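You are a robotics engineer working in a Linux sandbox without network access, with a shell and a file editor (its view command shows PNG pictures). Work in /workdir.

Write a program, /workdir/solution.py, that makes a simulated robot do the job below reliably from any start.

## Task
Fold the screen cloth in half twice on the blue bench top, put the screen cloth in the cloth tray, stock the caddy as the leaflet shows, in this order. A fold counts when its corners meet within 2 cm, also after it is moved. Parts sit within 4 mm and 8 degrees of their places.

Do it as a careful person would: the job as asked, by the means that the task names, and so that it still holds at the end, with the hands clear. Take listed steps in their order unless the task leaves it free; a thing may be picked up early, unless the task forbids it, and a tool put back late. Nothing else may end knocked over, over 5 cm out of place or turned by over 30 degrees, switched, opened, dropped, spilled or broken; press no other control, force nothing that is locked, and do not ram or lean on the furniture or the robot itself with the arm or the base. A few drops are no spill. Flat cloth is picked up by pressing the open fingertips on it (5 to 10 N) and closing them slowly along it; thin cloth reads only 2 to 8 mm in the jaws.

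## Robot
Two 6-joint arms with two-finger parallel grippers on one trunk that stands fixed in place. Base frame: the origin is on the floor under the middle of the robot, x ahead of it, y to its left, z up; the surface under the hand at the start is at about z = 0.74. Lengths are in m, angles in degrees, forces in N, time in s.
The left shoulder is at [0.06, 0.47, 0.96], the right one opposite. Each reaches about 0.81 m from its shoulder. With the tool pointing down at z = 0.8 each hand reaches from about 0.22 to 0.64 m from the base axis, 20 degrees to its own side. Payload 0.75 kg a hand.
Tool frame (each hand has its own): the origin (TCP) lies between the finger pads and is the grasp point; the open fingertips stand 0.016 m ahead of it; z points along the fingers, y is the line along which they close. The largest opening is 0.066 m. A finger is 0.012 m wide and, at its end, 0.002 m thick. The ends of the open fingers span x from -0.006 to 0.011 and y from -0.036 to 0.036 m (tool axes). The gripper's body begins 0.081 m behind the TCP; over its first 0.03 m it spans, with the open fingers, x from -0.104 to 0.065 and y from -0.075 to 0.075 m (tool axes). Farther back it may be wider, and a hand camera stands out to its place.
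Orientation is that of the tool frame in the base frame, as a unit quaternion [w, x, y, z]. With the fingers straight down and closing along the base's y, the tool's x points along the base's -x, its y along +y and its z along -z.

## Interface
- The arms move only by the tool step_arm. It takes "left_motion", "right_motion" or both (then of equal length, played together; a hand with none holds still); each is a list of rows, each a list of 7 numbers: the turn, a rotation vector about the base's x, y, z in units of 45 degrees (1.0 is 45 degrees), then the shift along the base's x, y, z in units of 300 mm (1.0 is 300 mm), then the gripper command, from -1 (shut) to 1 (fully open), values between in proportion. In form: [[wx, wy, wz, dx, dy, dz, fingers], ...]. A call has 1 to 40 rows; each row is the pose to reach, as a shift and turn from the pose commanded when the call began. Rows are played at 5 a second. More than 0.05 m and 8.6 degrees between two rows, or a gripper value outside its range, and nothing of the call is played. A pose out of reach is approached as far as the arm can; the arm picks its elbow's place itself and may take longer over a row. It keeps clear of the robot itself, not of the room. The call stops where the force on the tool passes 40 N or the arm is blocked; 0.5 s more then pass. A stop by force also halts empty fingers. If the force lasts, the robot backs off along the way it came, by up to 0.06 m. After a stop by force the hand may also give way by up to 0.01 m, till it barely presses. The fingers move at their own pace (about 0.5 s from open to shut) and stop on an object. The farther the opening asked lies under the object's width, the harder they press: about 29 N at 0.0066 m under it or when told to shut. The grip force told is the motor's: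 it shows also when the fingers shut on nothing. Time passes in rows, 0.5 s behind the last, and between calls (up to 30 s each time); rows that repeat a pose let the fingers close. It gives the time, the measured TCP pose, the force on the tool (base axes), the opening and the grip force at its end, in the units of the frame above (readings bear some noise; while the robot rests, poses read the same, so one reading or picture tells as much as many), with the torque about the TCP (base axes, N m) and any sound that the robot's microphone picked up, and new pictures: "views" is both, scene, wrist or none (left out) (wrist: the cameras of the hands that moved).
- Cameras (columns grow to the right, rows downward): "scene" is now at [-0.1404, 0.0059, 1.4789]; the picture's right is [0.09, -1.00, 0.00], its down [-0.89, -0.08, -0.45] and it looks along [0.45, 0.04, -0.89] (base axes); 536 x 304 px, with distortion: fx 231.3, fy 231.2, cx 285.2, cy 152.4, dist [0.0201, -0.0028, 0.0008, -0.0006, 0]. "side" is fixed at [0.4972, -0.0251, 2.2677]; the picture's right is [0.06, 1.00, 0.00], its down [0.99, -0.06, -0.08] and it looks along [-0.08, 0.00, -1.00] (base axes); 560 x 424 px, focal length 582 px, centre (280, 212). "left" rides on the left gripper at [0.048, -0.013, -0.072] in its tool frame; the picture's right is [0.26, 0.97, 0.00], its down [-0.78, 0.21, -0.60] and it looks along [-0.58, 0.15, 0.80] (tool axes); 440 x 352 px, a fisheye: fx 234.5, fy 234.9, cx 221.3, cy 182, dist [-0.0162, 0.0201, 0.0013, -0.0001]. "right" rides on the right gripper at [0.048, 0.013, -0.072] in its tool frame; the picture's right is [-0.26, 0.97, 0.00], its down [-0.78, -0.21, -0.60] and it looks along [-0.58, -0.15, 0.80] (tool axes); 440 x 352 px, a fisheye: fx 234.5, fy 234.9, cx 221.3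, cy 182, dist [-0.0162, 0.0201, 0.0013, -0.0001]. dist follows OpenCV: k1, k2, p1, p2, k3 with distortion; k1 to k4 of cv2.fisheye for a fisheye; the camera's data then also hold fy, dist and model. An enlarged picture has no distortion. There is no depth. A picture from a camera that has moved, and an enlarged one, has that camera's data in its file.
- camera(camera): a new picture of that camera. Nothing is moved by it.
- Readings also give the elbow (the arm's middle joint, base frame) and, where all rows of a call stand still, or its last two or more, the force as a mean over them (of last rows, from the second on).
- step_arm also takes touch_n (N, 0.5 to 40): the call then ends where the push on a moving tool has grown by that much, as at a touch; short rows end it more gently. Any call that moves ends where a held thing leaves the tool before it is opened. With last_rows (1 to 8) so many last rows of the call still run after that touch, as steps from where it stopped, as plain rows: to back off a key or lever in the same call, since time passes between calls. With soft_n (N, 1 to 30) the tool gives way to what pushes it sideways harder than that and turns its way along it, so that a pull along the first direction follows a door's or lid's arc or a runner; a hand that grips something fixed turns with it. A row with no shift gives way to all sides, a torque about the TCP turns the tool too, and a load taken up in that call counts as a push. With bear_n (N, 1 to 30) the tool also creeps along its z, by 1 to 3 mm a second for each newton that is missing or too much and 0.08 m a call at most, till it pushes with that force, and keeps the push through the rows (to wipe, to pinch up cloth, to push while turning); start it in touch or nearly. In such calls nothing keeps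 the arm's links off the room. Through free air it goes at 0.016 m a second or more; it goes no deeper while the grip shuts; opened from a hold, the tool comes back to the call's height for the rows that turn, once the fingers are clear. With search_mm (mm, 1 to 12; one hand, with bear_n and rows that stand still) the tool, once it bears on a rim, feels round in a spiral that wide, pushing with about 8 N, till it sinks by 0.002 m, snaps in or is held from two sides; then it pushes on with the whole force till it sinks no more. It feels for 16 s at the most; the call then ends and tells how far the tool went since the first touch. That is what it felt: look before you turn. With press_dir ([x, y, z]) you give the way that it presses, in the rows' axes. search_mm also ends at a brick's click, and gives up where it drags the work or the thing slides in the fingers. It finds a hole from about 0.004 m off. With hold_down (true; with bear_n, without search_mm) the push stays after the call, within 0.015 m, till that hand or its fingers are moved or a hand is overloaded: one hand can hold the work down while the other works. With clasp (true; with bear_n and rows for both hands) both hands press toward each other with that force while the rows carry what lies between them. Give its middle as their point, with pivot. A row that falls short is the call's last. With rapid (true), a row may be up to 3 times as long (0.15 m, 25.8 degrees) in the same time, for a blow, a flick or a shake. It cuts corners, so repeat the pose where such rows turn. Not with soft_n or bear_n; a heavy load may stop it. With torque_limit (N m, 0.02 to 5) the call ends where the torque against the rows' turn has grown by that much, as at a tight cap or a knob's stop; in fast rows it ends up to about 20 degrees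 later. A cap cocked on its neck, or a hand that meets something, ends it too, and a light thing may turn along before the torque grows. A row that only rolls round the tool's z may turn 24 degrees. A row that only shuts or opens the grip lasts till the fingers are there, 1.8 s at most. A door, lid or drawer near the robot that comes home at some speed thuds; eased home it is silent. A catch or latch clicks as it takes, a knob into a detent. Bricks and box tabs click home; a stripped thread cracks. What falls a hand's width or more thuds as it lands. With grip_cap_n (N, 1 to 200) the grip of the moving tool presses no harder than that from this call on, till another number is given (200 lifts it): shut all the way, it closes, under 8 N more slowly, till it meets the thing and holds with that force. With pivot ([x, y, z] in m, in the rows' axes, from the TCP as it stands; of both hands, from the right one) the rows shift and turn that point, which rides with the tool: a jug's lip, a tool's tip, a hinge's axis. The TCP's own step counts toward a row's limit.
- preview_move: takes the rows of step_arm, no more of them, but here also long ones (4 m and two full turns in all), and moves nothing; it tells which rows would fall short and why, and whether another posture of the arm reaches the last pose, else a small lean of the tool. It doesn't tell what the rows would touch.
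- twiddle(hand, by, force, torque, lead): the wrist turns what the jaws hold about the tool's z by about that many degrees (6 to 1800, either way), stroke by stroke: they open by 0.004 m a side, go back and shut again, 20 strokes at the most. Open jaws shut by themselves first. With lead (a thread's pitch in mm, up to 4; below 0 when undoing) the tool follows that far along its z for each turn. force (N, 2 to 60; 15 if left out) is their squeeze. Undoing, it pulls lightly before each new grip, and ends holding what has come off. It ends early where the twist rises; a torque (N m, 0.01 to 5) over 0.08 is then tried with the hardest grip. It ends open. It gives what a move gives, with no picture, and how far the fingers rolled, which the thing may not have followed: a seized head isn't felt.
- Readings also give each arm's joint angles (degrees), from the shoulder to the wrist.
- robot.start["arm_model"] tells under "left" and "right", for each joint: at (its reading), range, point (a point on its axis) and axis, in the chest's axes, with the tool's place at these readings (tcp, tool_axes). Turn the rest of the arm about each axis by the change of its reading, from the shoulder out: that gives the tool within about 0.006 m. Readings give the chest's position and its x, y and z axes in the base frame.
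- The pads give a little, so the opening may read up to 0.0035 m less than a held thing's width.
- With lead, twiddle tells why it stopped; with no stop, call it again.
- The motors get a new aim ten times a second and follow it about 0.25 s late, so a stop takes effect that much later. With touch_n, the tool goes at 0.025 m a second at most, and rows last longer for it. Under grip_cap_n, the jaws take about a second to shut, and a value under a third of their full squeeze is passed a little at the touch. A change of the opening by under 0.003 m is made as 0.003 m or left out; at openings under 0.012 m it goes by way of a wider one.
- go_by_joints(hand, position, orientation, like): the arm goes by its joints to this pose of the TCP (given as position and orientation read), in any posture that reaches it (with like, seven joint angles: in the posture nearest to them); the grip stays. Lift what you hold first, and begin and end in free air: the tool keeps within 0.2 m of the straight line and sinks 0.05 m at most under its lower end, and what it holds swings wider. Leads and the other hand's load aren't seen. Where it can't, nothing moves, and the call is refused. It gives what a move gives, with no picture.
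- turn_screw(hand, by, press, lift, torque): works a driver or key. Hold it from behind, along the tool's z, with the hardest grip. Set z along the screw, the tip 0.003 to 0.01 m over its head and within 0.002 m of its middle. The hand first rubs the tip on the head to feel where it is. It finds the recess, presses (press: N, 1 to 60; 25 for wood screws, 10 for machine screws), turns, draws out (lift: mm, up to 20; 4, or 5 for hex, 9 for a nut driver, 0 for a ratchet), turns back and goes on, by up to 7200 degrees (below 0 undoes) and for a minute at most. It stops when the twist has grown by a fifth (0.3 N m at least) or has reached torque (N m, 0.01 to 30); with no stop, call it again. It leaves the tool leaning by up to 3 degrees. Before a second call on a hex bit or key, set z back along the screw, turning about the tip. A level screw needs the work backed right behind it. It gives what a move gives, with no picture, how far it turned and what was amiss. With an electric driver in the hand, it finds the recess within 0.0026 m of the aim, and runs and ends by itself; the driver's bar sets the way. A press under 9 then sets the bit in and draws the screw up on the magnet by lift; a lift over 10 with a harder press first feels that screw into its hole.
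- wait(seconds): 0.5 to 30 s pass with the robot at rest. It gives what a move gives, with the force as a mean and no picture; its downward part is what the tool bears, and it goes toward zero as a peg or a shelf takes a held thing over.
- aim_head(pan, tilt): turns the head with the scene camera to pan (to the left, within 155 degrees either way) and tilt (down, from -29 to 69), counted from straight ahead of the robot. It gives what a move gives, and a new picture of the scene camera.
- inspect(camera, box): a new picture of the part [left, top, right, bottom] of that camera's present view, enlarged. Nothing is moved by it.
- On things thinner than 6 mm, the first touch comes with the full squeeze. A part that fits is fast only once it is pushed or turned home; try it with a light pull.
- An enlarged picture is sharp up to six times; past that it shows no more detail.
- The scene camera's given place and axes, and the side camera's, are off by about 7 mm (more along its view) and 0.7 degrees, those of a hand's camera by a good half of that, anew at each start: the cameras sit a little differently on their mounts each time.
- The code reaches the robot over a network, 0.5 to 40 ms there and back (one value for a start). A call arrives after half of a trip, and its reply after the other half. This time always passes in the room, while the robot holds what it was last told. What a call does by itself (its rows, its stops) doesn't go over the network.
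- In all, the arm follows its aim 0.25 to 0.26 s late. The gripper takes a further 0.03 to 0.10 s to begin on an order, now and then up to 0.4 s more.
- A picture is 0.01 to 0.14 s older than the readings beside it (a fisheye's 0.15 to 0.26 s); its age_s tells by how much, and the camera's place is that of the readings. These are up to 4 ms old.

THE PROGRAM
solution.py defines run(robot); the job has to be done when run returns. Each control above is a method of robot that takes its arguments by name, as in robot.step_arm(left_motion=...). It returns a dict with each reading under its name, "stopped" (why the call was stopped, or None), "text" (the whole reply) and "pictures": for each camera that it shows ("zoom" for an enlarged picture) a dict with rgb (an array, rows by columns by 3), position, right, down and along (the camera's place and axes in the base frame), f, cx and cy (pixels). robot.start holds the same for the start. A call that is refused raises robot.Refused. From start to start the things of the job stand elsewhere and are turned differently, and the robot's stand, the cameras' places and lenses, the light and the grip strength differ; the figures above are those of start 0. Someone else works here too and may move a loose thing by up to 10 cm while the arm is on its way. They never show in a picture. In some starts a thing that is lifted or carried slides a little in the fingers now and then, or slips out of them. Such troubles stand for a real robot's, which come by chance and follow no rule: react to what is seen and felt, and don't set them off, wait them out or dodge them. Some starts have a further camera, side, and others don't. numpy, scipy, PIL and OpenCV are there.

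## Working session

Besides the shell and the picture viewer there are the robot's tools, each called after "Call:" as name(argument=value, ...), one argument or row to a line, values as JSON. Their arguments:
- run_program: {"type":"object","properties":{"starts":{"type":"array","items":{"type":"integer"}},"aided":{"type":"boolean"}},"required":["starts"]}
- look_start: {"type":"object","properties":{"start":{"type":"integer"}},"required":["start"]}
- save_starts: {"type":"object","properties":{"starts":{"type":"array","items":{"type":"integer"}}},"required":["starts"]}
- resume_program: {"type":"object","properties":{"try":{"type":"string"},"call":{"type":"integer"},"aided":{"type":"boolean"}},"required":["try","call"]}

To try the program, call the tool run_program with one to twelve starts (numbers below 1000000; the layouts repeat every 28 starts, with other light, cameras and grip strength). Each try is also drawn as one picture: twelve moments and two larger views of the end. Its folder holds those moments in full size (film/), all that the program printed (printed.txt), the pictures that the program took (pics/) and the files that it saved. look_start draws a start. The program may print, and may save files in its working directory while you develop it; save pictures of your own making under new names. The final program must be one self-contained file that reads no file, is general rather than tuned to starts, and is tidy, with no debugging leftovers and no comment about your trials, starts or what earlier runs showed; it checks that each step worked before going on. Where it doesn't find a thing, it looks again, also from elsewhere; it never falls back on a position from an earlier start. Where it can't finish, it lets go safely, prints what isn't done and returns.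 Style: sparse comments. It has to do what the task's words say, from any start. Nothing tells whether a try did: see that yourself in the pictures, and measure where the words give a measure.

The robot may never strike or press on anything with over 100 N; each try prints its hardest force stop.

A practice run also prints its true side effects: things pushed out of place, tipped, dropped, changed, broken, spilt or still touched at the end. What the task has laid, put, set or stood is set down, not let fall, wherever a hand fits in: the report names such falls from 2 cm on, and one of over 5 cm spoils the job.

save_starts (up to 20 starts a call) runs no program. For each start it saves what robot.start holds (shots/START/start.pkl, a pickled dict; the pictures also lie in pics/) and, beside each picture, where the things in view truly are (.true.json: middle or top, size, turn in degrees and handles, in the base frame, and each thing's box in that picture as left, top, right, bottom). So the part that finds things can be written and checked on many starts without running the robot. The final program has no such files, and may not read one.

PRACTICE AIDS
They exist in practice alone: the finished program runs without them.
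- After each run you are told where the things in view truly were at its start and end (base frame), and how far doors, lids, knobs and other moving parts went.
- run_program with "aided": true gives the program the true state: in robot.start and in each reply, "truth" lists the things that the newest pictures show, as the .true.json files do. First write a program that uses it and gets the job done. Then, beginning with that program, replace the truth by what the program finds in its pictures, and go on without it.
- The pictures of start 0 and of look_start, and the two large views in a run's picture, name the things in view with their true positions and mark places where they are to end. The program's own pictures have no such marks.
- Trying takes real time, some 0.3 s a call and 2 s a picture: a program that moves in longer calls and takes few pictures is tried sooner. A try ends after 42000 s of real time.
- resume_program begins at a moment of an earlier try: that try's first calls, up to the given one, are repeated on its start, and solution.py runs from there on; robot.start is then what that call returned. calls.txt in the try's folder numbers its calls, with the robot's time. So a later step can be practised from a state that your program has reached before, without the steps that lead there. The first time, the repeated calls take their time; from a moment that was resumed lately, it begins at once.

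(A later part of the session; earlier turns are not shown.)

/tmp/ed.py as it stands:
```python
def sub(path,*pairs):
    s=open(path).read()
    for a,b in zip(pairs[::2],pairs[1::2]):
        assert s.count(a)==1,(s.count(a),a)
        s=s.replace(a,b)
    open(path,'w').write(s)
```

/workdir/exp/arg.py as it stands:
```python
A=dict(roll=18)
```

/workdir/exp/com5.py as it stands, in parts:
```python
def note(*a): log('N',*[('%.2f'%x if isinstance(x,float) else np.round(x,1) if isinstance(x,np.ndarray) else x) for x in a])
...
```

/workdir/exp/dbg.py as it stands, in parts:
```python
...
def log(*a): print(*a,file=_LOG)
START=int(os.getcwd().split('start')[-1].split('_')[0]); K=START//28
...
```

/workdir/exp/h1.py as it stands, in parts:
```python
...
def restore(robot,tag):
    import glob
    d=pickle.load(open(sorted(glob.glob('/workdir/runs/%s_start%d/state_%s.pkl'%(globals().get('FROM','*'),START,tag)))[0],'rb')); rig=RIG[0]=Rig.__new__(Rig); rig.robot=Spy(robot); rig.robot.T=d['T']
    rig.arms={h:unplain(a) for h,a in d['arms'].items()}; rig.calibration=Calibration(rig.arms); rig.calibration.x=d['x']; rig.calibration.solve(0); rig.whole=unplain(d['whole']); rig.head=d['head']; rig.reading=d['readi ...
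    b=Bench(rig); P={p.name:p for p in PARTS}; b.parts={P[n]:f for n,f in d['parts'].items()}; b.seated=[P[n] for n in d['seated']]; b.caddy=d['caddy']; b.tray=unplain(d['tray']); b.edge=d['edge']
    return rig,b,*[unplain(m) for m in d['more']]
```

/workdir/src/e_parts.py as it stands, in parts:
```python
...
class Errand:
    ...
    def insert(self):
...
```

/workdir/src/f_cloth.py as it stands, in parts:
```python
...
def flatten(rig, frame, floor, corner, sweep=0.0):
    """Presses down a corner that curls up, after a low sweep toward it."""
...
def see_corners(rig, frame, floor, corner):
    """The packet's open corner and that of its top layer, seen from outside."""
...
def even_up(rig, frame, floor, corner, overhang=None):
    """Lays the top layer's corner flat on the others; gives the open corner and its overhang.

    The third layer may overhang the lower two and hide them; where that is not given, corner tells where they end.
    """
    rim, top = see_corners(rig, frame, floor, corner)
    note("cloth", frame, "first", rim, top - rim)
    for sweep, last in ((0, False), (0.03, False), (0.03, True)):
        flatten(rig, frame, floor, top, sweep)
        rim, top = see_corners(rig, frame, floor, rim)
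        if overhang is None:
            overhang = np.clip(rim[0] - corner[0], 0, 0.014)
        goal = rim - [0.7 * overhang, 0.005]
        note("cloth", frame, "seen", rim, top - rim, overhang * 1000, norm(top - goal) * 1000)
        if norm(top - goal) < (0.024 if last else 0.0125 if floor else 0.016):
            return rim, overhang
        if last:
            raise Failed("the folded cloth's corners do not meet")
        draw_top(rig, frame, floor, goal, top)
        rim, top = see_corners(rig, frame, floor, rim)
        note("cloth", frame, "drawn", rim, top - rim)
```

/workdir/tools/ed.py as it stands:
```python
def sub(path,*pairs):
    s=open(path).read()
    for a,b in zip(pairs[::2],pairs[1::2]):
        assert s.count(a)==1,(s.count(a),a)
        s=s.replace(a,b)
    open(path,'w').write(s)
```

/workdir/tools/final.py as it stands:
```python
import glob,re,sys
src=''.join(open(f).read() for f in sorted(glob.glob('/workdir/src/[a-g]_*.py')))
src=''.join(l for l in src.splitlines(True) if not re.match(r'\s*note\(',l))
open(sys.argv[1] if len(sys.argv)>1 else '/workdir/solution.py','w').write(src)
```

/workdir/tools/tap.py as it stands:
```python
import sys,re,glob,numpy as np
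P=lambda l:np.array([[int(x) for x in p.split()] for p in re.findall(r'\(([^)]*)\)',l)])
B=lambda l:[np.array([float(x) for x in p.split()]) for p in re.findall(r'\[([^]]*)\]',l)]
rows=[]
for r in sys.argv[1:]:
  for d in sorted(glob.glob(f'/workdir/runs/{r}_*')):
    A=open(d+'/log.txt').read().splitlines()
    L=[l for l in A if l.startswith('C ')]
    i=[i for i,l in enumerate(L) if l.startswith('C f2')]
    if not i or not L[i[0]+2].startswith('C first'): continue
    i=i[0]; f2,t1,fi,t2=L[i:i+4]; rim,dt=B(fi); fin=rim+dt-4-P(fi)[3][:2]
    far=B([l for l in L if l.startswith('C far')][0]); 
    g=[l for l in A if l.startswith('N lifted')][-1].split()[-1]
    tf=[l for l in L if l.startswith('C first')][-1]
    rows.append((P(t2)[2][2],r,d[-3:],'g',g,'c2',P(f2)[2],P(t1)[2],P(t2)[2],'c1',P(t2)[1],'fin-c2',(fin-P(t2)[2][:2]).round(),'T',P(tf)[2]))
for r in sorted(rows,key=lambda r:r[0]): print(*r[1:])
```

View /tmp/m.png

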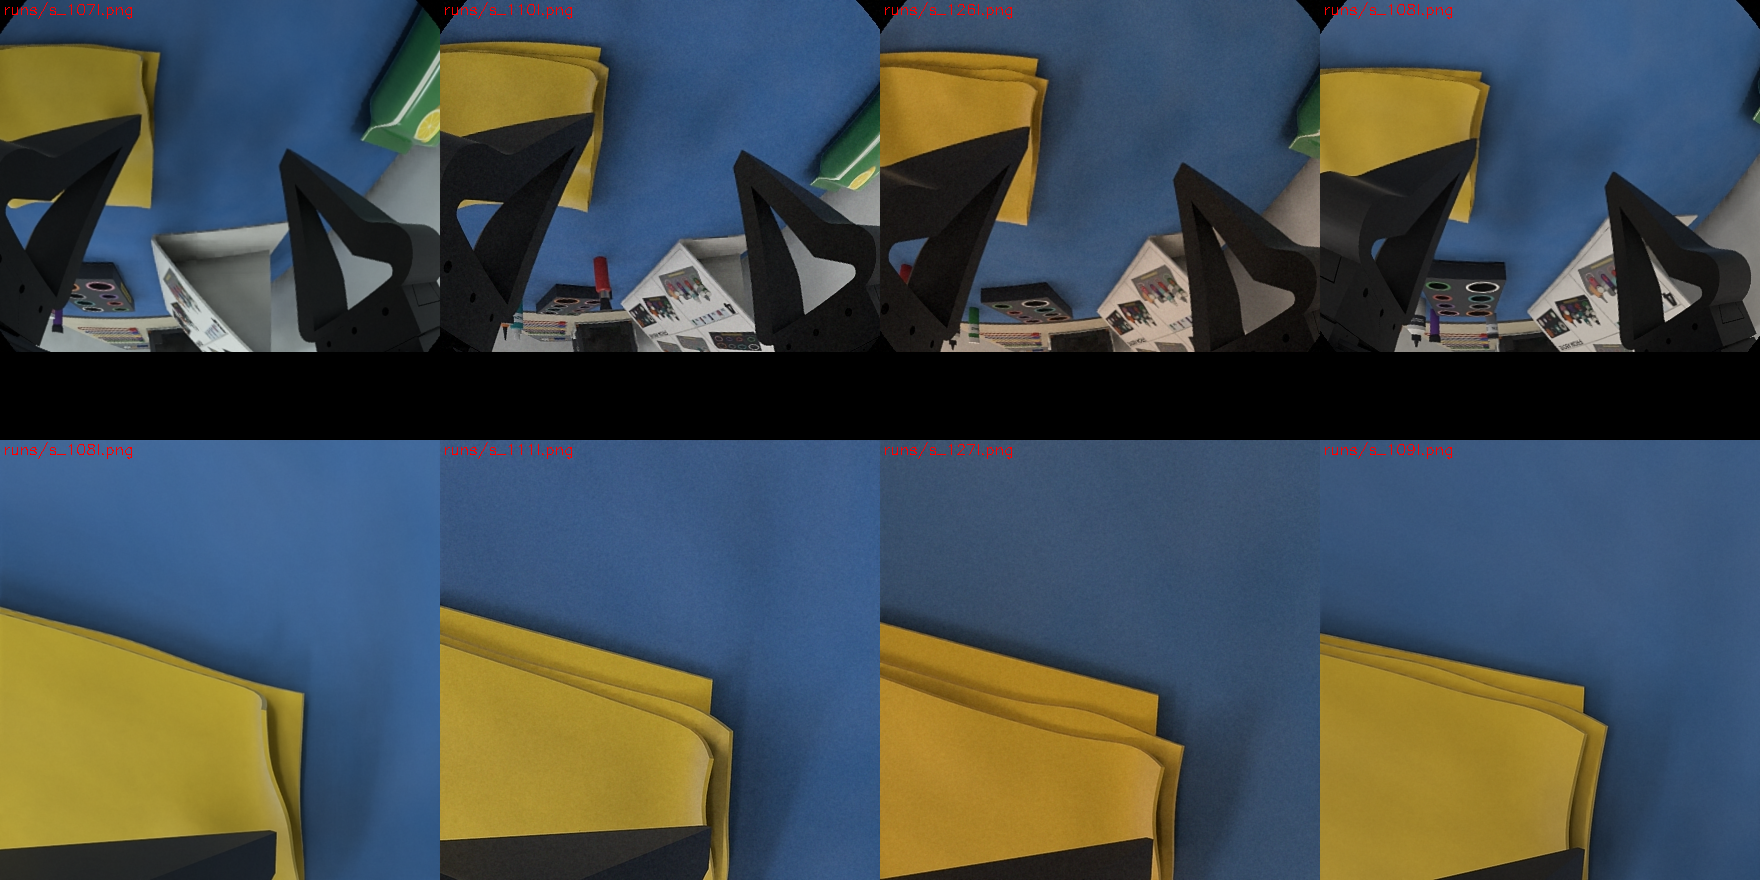

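```bash
cd /workdir && python3 - <<'E'
import sys; sys.path.insert(0,'tools')
from ed import sub
sub('src/f_cloth.py', """    for sweep, last in ((0, False), (0.03, False), (0.03, True)):""", """    for sweep, limit, last in ((0, 0.0135 if floor else 0.016, False), (0.03, 0.018, False), (0.03, 0.024, True)):""",
"""(0.024 if last else 0.0125 if floor else 0.016):""", "limit:")
E
grep -H "SAVE packet" runs/27[89]_*/log.txt | sed 's/runs.//; s/.log.txt:SAVE packet//' | tr '\n' ' '
cat > exp/e85.py <<'E'
FROM='279' if START>520 else '278'
def run(robot):
    rig,bench,frame,corner,overhang=restore(robot,'packet')
    rim,top=see_corners(rig,frame,0.0,corner); note('cloth',frame,'first',rim,top-rim)
    for du,dv,sweep in A['taps']:
        flatten(rig,frame,0.0,top+[du*0.001,dv*0.001],sweep); log('   was',du,dv,sweep)
E
sh tools/arg2.sh e85 "taps=[(2,0,0.012),(4,0,0.012),(6,0,0.012),(8,0,0.012),(5,4,0.012),(5,-10,0.012),(5,0,0.012)]"
```

```text
278_start430 129 278_start463 119 278_start474 113 278_start477 114 278_start480 134 278_start484 132 278_start498 138 278_start504 129 278_start506 156 278_start511 127 278_start513 115 278_start519 112 279_start521 114 279_start522 136 279_start523 123 279_start524 110 279_start525 150 279_start526 156 279_start527 129 279_start528 111 279_start530 116 279_start531 114 279_start532 145 279_start533 116 
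```

Call:
resume_program(
  try="279_start524",
  call=110,
  aided=true,
)

```text
start 524: the program ran to its end; ended at 236 s after 62 calls; force stops 0; side effects: none; picture: runs/280_start524/film.png
truly, at the start (base frame, m): screen cloth middle [0.37, 0.07, 0.741], its own corners [[0.224, 0.223, 0.741], [0.217, -0.075, 0.741], [0.515, -0.077, 0.742], [0.52, 0.211, 0.741]], 100% lying open; blue bench top top [0.535, 0.025, 0.74], turned -90.0 degrees; cloth tray inside top [0.385, 0.36, 0.744], turned -90.0 degrees; cleaning caddy middle [0.467, -0.262, 0.754], turned 93.0 degrees; solvent bottle middle [0.257, -0.424, 0.793], turned 174.0 degrees; screen spray middle [0.313, -0.15, 0.794], turned 85.0 degrees; finger cot tube middle [0.232, -0.357, 0.775], turned 167.0 degrees; air blower middle [0.338, -0.209, 0.794], turned -83.0 degrees; swab tube middle [0.231, -0.295, 0.783], turned 140.0 degrees; lens brush middle [0.286, -0.298, 0.78], turned 160.0 degrees; inspection torch middle [0.346, -0.378, 0.782], turned -127.0 degrees; sticker tub middle [0.342, -0.321, 0.769], turned -13.0 degrees; leaflet middle [0.695, -0.257, 0.873], turned -85.0 degrees
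truly, at the end (base frame, m): screen cloth middle [0.501, 0.084, 0.744], its own corners [[0.568, 0.151, 0.742], [0.577, 0.154, 0.748], [0.577, 0.154, 0.755], [0.562, 0.147, 0.741]], 27% lying open; blue bench top top [0.535, 0.025, 0.74], turned -90.0 degrees; cloth tray inside top [0.385, 0.36, 0.744], turned -90.0 degrees; cleaning caddy middle [0.467, -0.262, 0.754], turned 93.0 degrees; solvent bottle middle [0.257, -0.424, 0.793], turned 174.0 degrees; screen spray middle [0.313, -0.15, 0.794], turned 85.0 degrees; finger cot tube middle [0.232, -0.357, 0.775], turned 167.0 degrees; air blower middle [0.338, -0.209, 0.794], turned -83.0 degrees; swab tube middle [0.231, -0.295, 0.783], turned 140.0 degrees; lens brush middle [0.286, -0.298, 0.78], turned 160.0 degrees; inspection torch middle [0.346, -0.378, 0.782], turned -127.0 degrees; sticker tub middle [0.342, -0.321, 0.769], turned -13.0 degrees; pack of surface wipes middle [0.805, 0.225, 0.766], turned -93.0 degrees; cloth tray middle [0.385, 0.36, 0.752], turned -90.0 degrees; box of nitrile gloves middle [0.795, 0.495, 0.773], turned -88.0 degrees; leaflet middle [0.695, -0.257, 0.873], turned -85.0 degrees
```

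Call:
resume_program(
  try="278_start474",
  call=113,
  aided=true,
)

```text
start 474: the program ran to its end; ended at 233 s after 57 calls; force stops 0; side effects: none; picture: runs/281_start474/film.png
truly, at the start (base frame, m): screen cloth middle [0.482, 0.06, 0.741], its own corners [[0.323, 0.198, 0.741], [0.343, -0.098, 0.741], [0.64, -0.073, 0.742], [0.619, 0.214, 0.741]], 100% lying open; blue bench top top [0.635, 0.025, 0.74], turned -90.0 degrees; cloth tray inside top [0.485, 0.36, 0.744], turned -90.0 degrees; cleaning caddy middle [0.604, -0.38, 0.754], turned 75.0 degrees; solvent bottle middle [0.412, -0.305, 0.793], turned 83.0 degrees; screen spray middle [0.473, -0.381, 0.794], turned 127.0 degrees; finger cot tube middle [0.458, -0.194, 0.775], turned 31.0 degrees; air blower middle [0.422, -0.475, 0.794], turned -167.0 degrees; swab tube middle [0.301, -0.421, 0.783], turned -62.0 degrees; lens brush middle [0.645, -0.109, 0.78], turned 153.0 degrees; inspection torch middle [0.476, -0.254, 0.782], turned -149.0 degrees; sticker tub middle [0.372, -0.154, 0.769], turned 71.0 degrees
truly, at the end (base frame, m): screen cloth middle [0.531, 0.104, 0.744], its own corners [[0.591, 0.182, 0.743], [0.6, 0.177, 0.751], [0.601, 0.171, 0.756], [0.588, 0.177, 0.741]], 26% lying open; blue bench top top [0.635, 0.025, 0.74], turned -90.0 degrees; cloth tray inside top [0.485, 0.36, 0.744], turned -90.0 degrees; cleaning caddy middle [0.604, -0.38, 0.754], turned 75.0 degrees; solvent bottle middle [0.412, -0.305, 0.793], turned 83.0 degrees; screen spray middle [0.473, -0.381, 0.794], turned 127.0 degrees; finger cot tube middle [0.458, -0.194, 0.775], turned 31.0 degrees; air blower middle [0.422, -0.475, 0.794], turned -167.0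 degrees; swab tube middle [0.301, -0.421, 0.783], turned -62.0 degrees; lens brush middle [0.645, -0.109, 0.78], turned 153.0 degrees; inspection torch middle [0.476, -0.254, 0.782], turned -149.0 degrees; sticker tub middle [0.372, -0.154, 0.769], turned 71.0 degrees; cloth tray middle [0.485, 0.36, 0.752], turned -90.0 degrees; pack of surface wipes middle [0.905, 0.225, 0.766], turned -93.0 degrees; red lead middle [0.442, -0.915, 0.742]; box of nitrile gloves middle [0.895, 0.495, 0.773], turned -88.0 degrees
```

Call:
resume_program(
  try="279_start525",
  call=150,
  aided=true,
)

```text
start 525: the program ran to its end; ended at 319 s after 64 calls; force stops 0; side effects: none; picture: runs/282_start525/film.png
truly, at the start (base frame, m): screen cloth middle [0.412, 0.213, 0.741], its own corners [[0.248, 0.346, 0.741], [0.278, 0.05, 0.741], [0.575, 0.085, 0.742], [0.543, 0.372, 0.741]], 100% lying open; blue bench top top [0.535, 0.175, 0.74], turned -90.0 degrees; cloth tray inside top [0.385, 0.51, 0.744], turned -90.0 degrees; cleaning caddy middle [0.525, -0.125, 0.754], turned -81.0 degrees; solvent bottle middle [0.397, -0.008, 0.793], turned 28.0 degrees; screen spray middle [0.332, -0.146, 0.794], turned 57.0 degrees; finger cot tube middle [0.352, -0.213, 0.775], turned 65.0 degrees; air blower middle [0.218, -0.168, 0.794], turned -100.0 degrees; swab tube middle [0.284, -0.286, 0.783], turned 72.0 degrees; lens brush middle [0.307, -0.069, 0.78], turned -36.0 degrees; inspection torch middle [0.294, -0.206, 0.782], turned -155.0 degrees; sticker tub middle [0.247, -0.035, 0.769], turned 18.0 degrees; cloth tray middle [0.385, 0.51, 0.752], turned -90.0 degrees; leaflet middle [0.728, -0.11, 0.873], turned -92.0 degrees
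truly, at the end (base frame, m): screen cloth middle [0.483, 0.132, 0.745], its own corners [[0.55, 0.203, 0.742], [0.559, 0.202, 0.751], [0.551, 0.201, 0.754], [0.554, 0.191, 0.741]], 27% lying open; blue bench top top [0.535, 0.175, 0.74], turned -90.0 degrees; cloth tray inside top [0.385, 0.51, 0.744], turned -90.0 degrees; cleaning caddy middle [0.525, -0.125, 0.754], turned -81.0 degrees; solvent bottle middle [0.406, -0.279, 0.793], turned 3.0 degrees; screen spray middle [0.332, -0.146, 0.794], turned 57.0 degrees; finger cot tube middle [0.352, -0.213, 0.775], turned 65.0 degrees; air blower middle [0.218, -0.168, 0.794], turned -100.0 degrees; swab tube middle [0.284, -0.286, 0.783], turned 72.0 degrees; lens brush middle [0.307, -0.069, 0.78], turned -36.0 degrees; inspection torch middle [0.294, -0.206, 0.782], turned -155.0 degrees; sticker tub middle [0.332, -0.352, 0.769], turned 26.0 degrees; pack of surface wipes middle [0.805, 0.375, 0.766], turned -93.0 degrees; red lead middle [0.342, -0.765, 0.742]; leaflet middle [0.728, -0.11, 0.873], turned -92.0 degrees; cloth tray middle [0.385, 0.51, 0.752], turned -90.0 degrees
```

```bash
cd /workdir; for d in runs/28[0-2]_*; do echo $d; cut -c1-130 $d/log.txt | paste -sd' ' | sed 's/ C /\nC /g'; done
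```

```text
runs/280_start524
C first #3 (6 3 2) (13 6 9) (4 4 20) max 21 top 22 c3 (149 62 0) [159.8  70.1] [-8.7 -1.8]
C tap #10 (5 4 2) (13 7 8) (11 5 18) max 22 top 22 c3 (149 62 0)     was 2 0 0.012
C tap #18 (5 4 2) (13 7 8) (12 5 17) max 21 top 22 c3 (149 62 0)     was 4 0 0.012
C tap #26 (5 4 2) (14 7 9) (12 6 16) max 21 top 22 c3 (149 62 0)     was 6 0 0.012
C tap #37 (5 4 2) (14 7 8) (13 6 15) max 21 top 22 c3 (149 62 0)     was 8 0 0.012
C tap #45 (5 4 1) (14 7 8) (13 7 15) max 21 top 22 c3 (149 62 0)     was 5 4 0.012
C tap #54 (6 4 1) (15 7 8) (14 6 15) max 21 top 22 c3 (148 63 0)     was 5 -10 0.012
C tap #61 (6 4 1) (15 7 7) (15 7 14) max 22 top 22 c3 (148 63 0)     was 5 0 0.012
runs/281_start474
C first #3 (4 5 2) (8 -1 16) (3 -7 20) max 22 top 21 c3 (149 60 0) [156.5  66.7] [ -7.3 -12.8]
C tap #9 (4 5 2) (11 -1 13) (7 -7 17) max 20 top 19 c3 (149 60 0)     was 2 0 0.012
C tap #15 (4 5 2) (11 -1 12) (9 -7 15) max 19 top 19 c3 (149 60 0)     was 4 0 0.012
C tap #22 (4 5 2) (12 -1 11) (10 -6 14) max 18 top 19 c3 (149 60 0)     was 6 0 0.012
C tap #33 (4 5 2) (12 -1 11) (10 -6 14) max 18 top 19 c3 (149 60 0)     was 8 0 0.012
C tap #40 (3 5 2) (12 -1 11) (10 -6 14) max 18 top 19 c3 (149 60 0)     was 5 4 0.012
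C tap #48 (4 5 2) (12 -1 10) (11 -6 14) max 19 top 19 c3 (149 60 0)     was 5 -10 0.012
C tap #56 (4 5 2) (12 -1 10) (12 -7 15) max 21 top 19 c3 (149 60 0)     was 5 0 0.012
runs/282_start525
C first #3 (-4 12 1) (5 10 10) (-4 8 14) max 17 top 20 c3 (147 59 1) [152.3  73.3] [-9.5 -5.5]
C tap #12 (-4 12 1) (5 10 11) (-3 8 15) max 17 top 20 c3 (147 59 0)     was 2 0 0.012
C tap #21 (-4 12 1) (5 10 10) (-4 9 14) max 17 top 20 c3 (147 59 0)     was 4 0 0.012
C tap #29 (-4 12 1) (5 10 10) (-3 9 14) max 17 top 20 c3 (147 59 0)     was 6 0 0.012
C tap #39 (-4 12 1) (5 11 10) (-3 9 13) max 16 top 20 c3 (147 59 0)     was 8 0 0.012
C tap #48 (-4 12 1) (5 11 10) (-2 9 13) max 16 top 20 c3 (147 59 0)     was 5 4 0.012
C tap #56 (-4 12 1) (5 11 10) (-2 9 13) max 16 top 20 c3 (147 59 0)     was 5 -10 0.012
C tap #63 (-4 12 1) (5 11 10) (-3 10 13) max 17 top 20 c3 (147 59 0)     was 5 0 0.012
```

```bash
cd /workdir && python3 tools/final.py && python3 tools/lint.py; cp solution.py sol_283.py; wc -l solution.py; diff sol_273.py solution.py; cat tools/cm.py
```

```text
1816 solution.py
1275c1275
< INSET = 0.014
---
> INSET = 0.0185
1543,1545c1543,1546
<     corner = corner if seen is None else seen
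<     straddle(rig, frame, open_corner, corner[0], corner[1] - INSET, -1, gap, 2.7, 8)
<     close_by(rig, frame.u, gap, (gap - loose) / 2, lead=0.004, till=loose)
---
>     corner = corner if seen is None else np.array([seen[0], max(seen[1], corner[1] - 0.0015)])
>     slant = Frame(frame.xy(*corner - INSET * V), frame.angle + 5)
>     straddle(rig, slant, open_corner, 0.0, 0.0, -1, gap, 2.7, 8)
>     close_by(rig, slant.u, gap, (gap - loose) / 2, lead=0.004, till=loose)
1631c1632
<     ends = np.c_[far[0] - hem + np.array([0.012, 0]), holds[:, 1] + far[1] - near[1] - 0.004]
---
>     ends = np.c_[far[0] - hem + np.array([0.012, 0]), holds[:, 1] + far[1] - near[1] - 0.001]
1757c1758
<     for sweep, last in ((0, False), (0.03, False), (0.03, True)):
---
>     for sweep, limit, last in ((0, 0.0135 if floor else 0.016, False), (0.03, 0.018, False), (0.03, 0.024, True)):
1763c1764
<         if norm(top - goal) < (0.024 if last else 0.0125 if floor else 0.016):
---
>         if norm(top - goal) < limit:
"""corner distances: lines 'start [[..]]' on stdin"""
import sys,numpy as np
for l in sys.stdin:
    k,c=l.split(' ',1); c=np.array(eval(c))*1000; D=c[:,None]-c
    L=(c[:3]-c[3])@np.array([[0,1,0],[-1,0,0],[0,0,1]])
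    print(k,'3D %.1f 2D %.1f'%(np.linalg.norm(D,axis=2).max(),np.linalg.norm(D[...,:2],axis=2).max()),' '.join('(%d %d %d)'%tuple(np.round(r)) for r in L))
```

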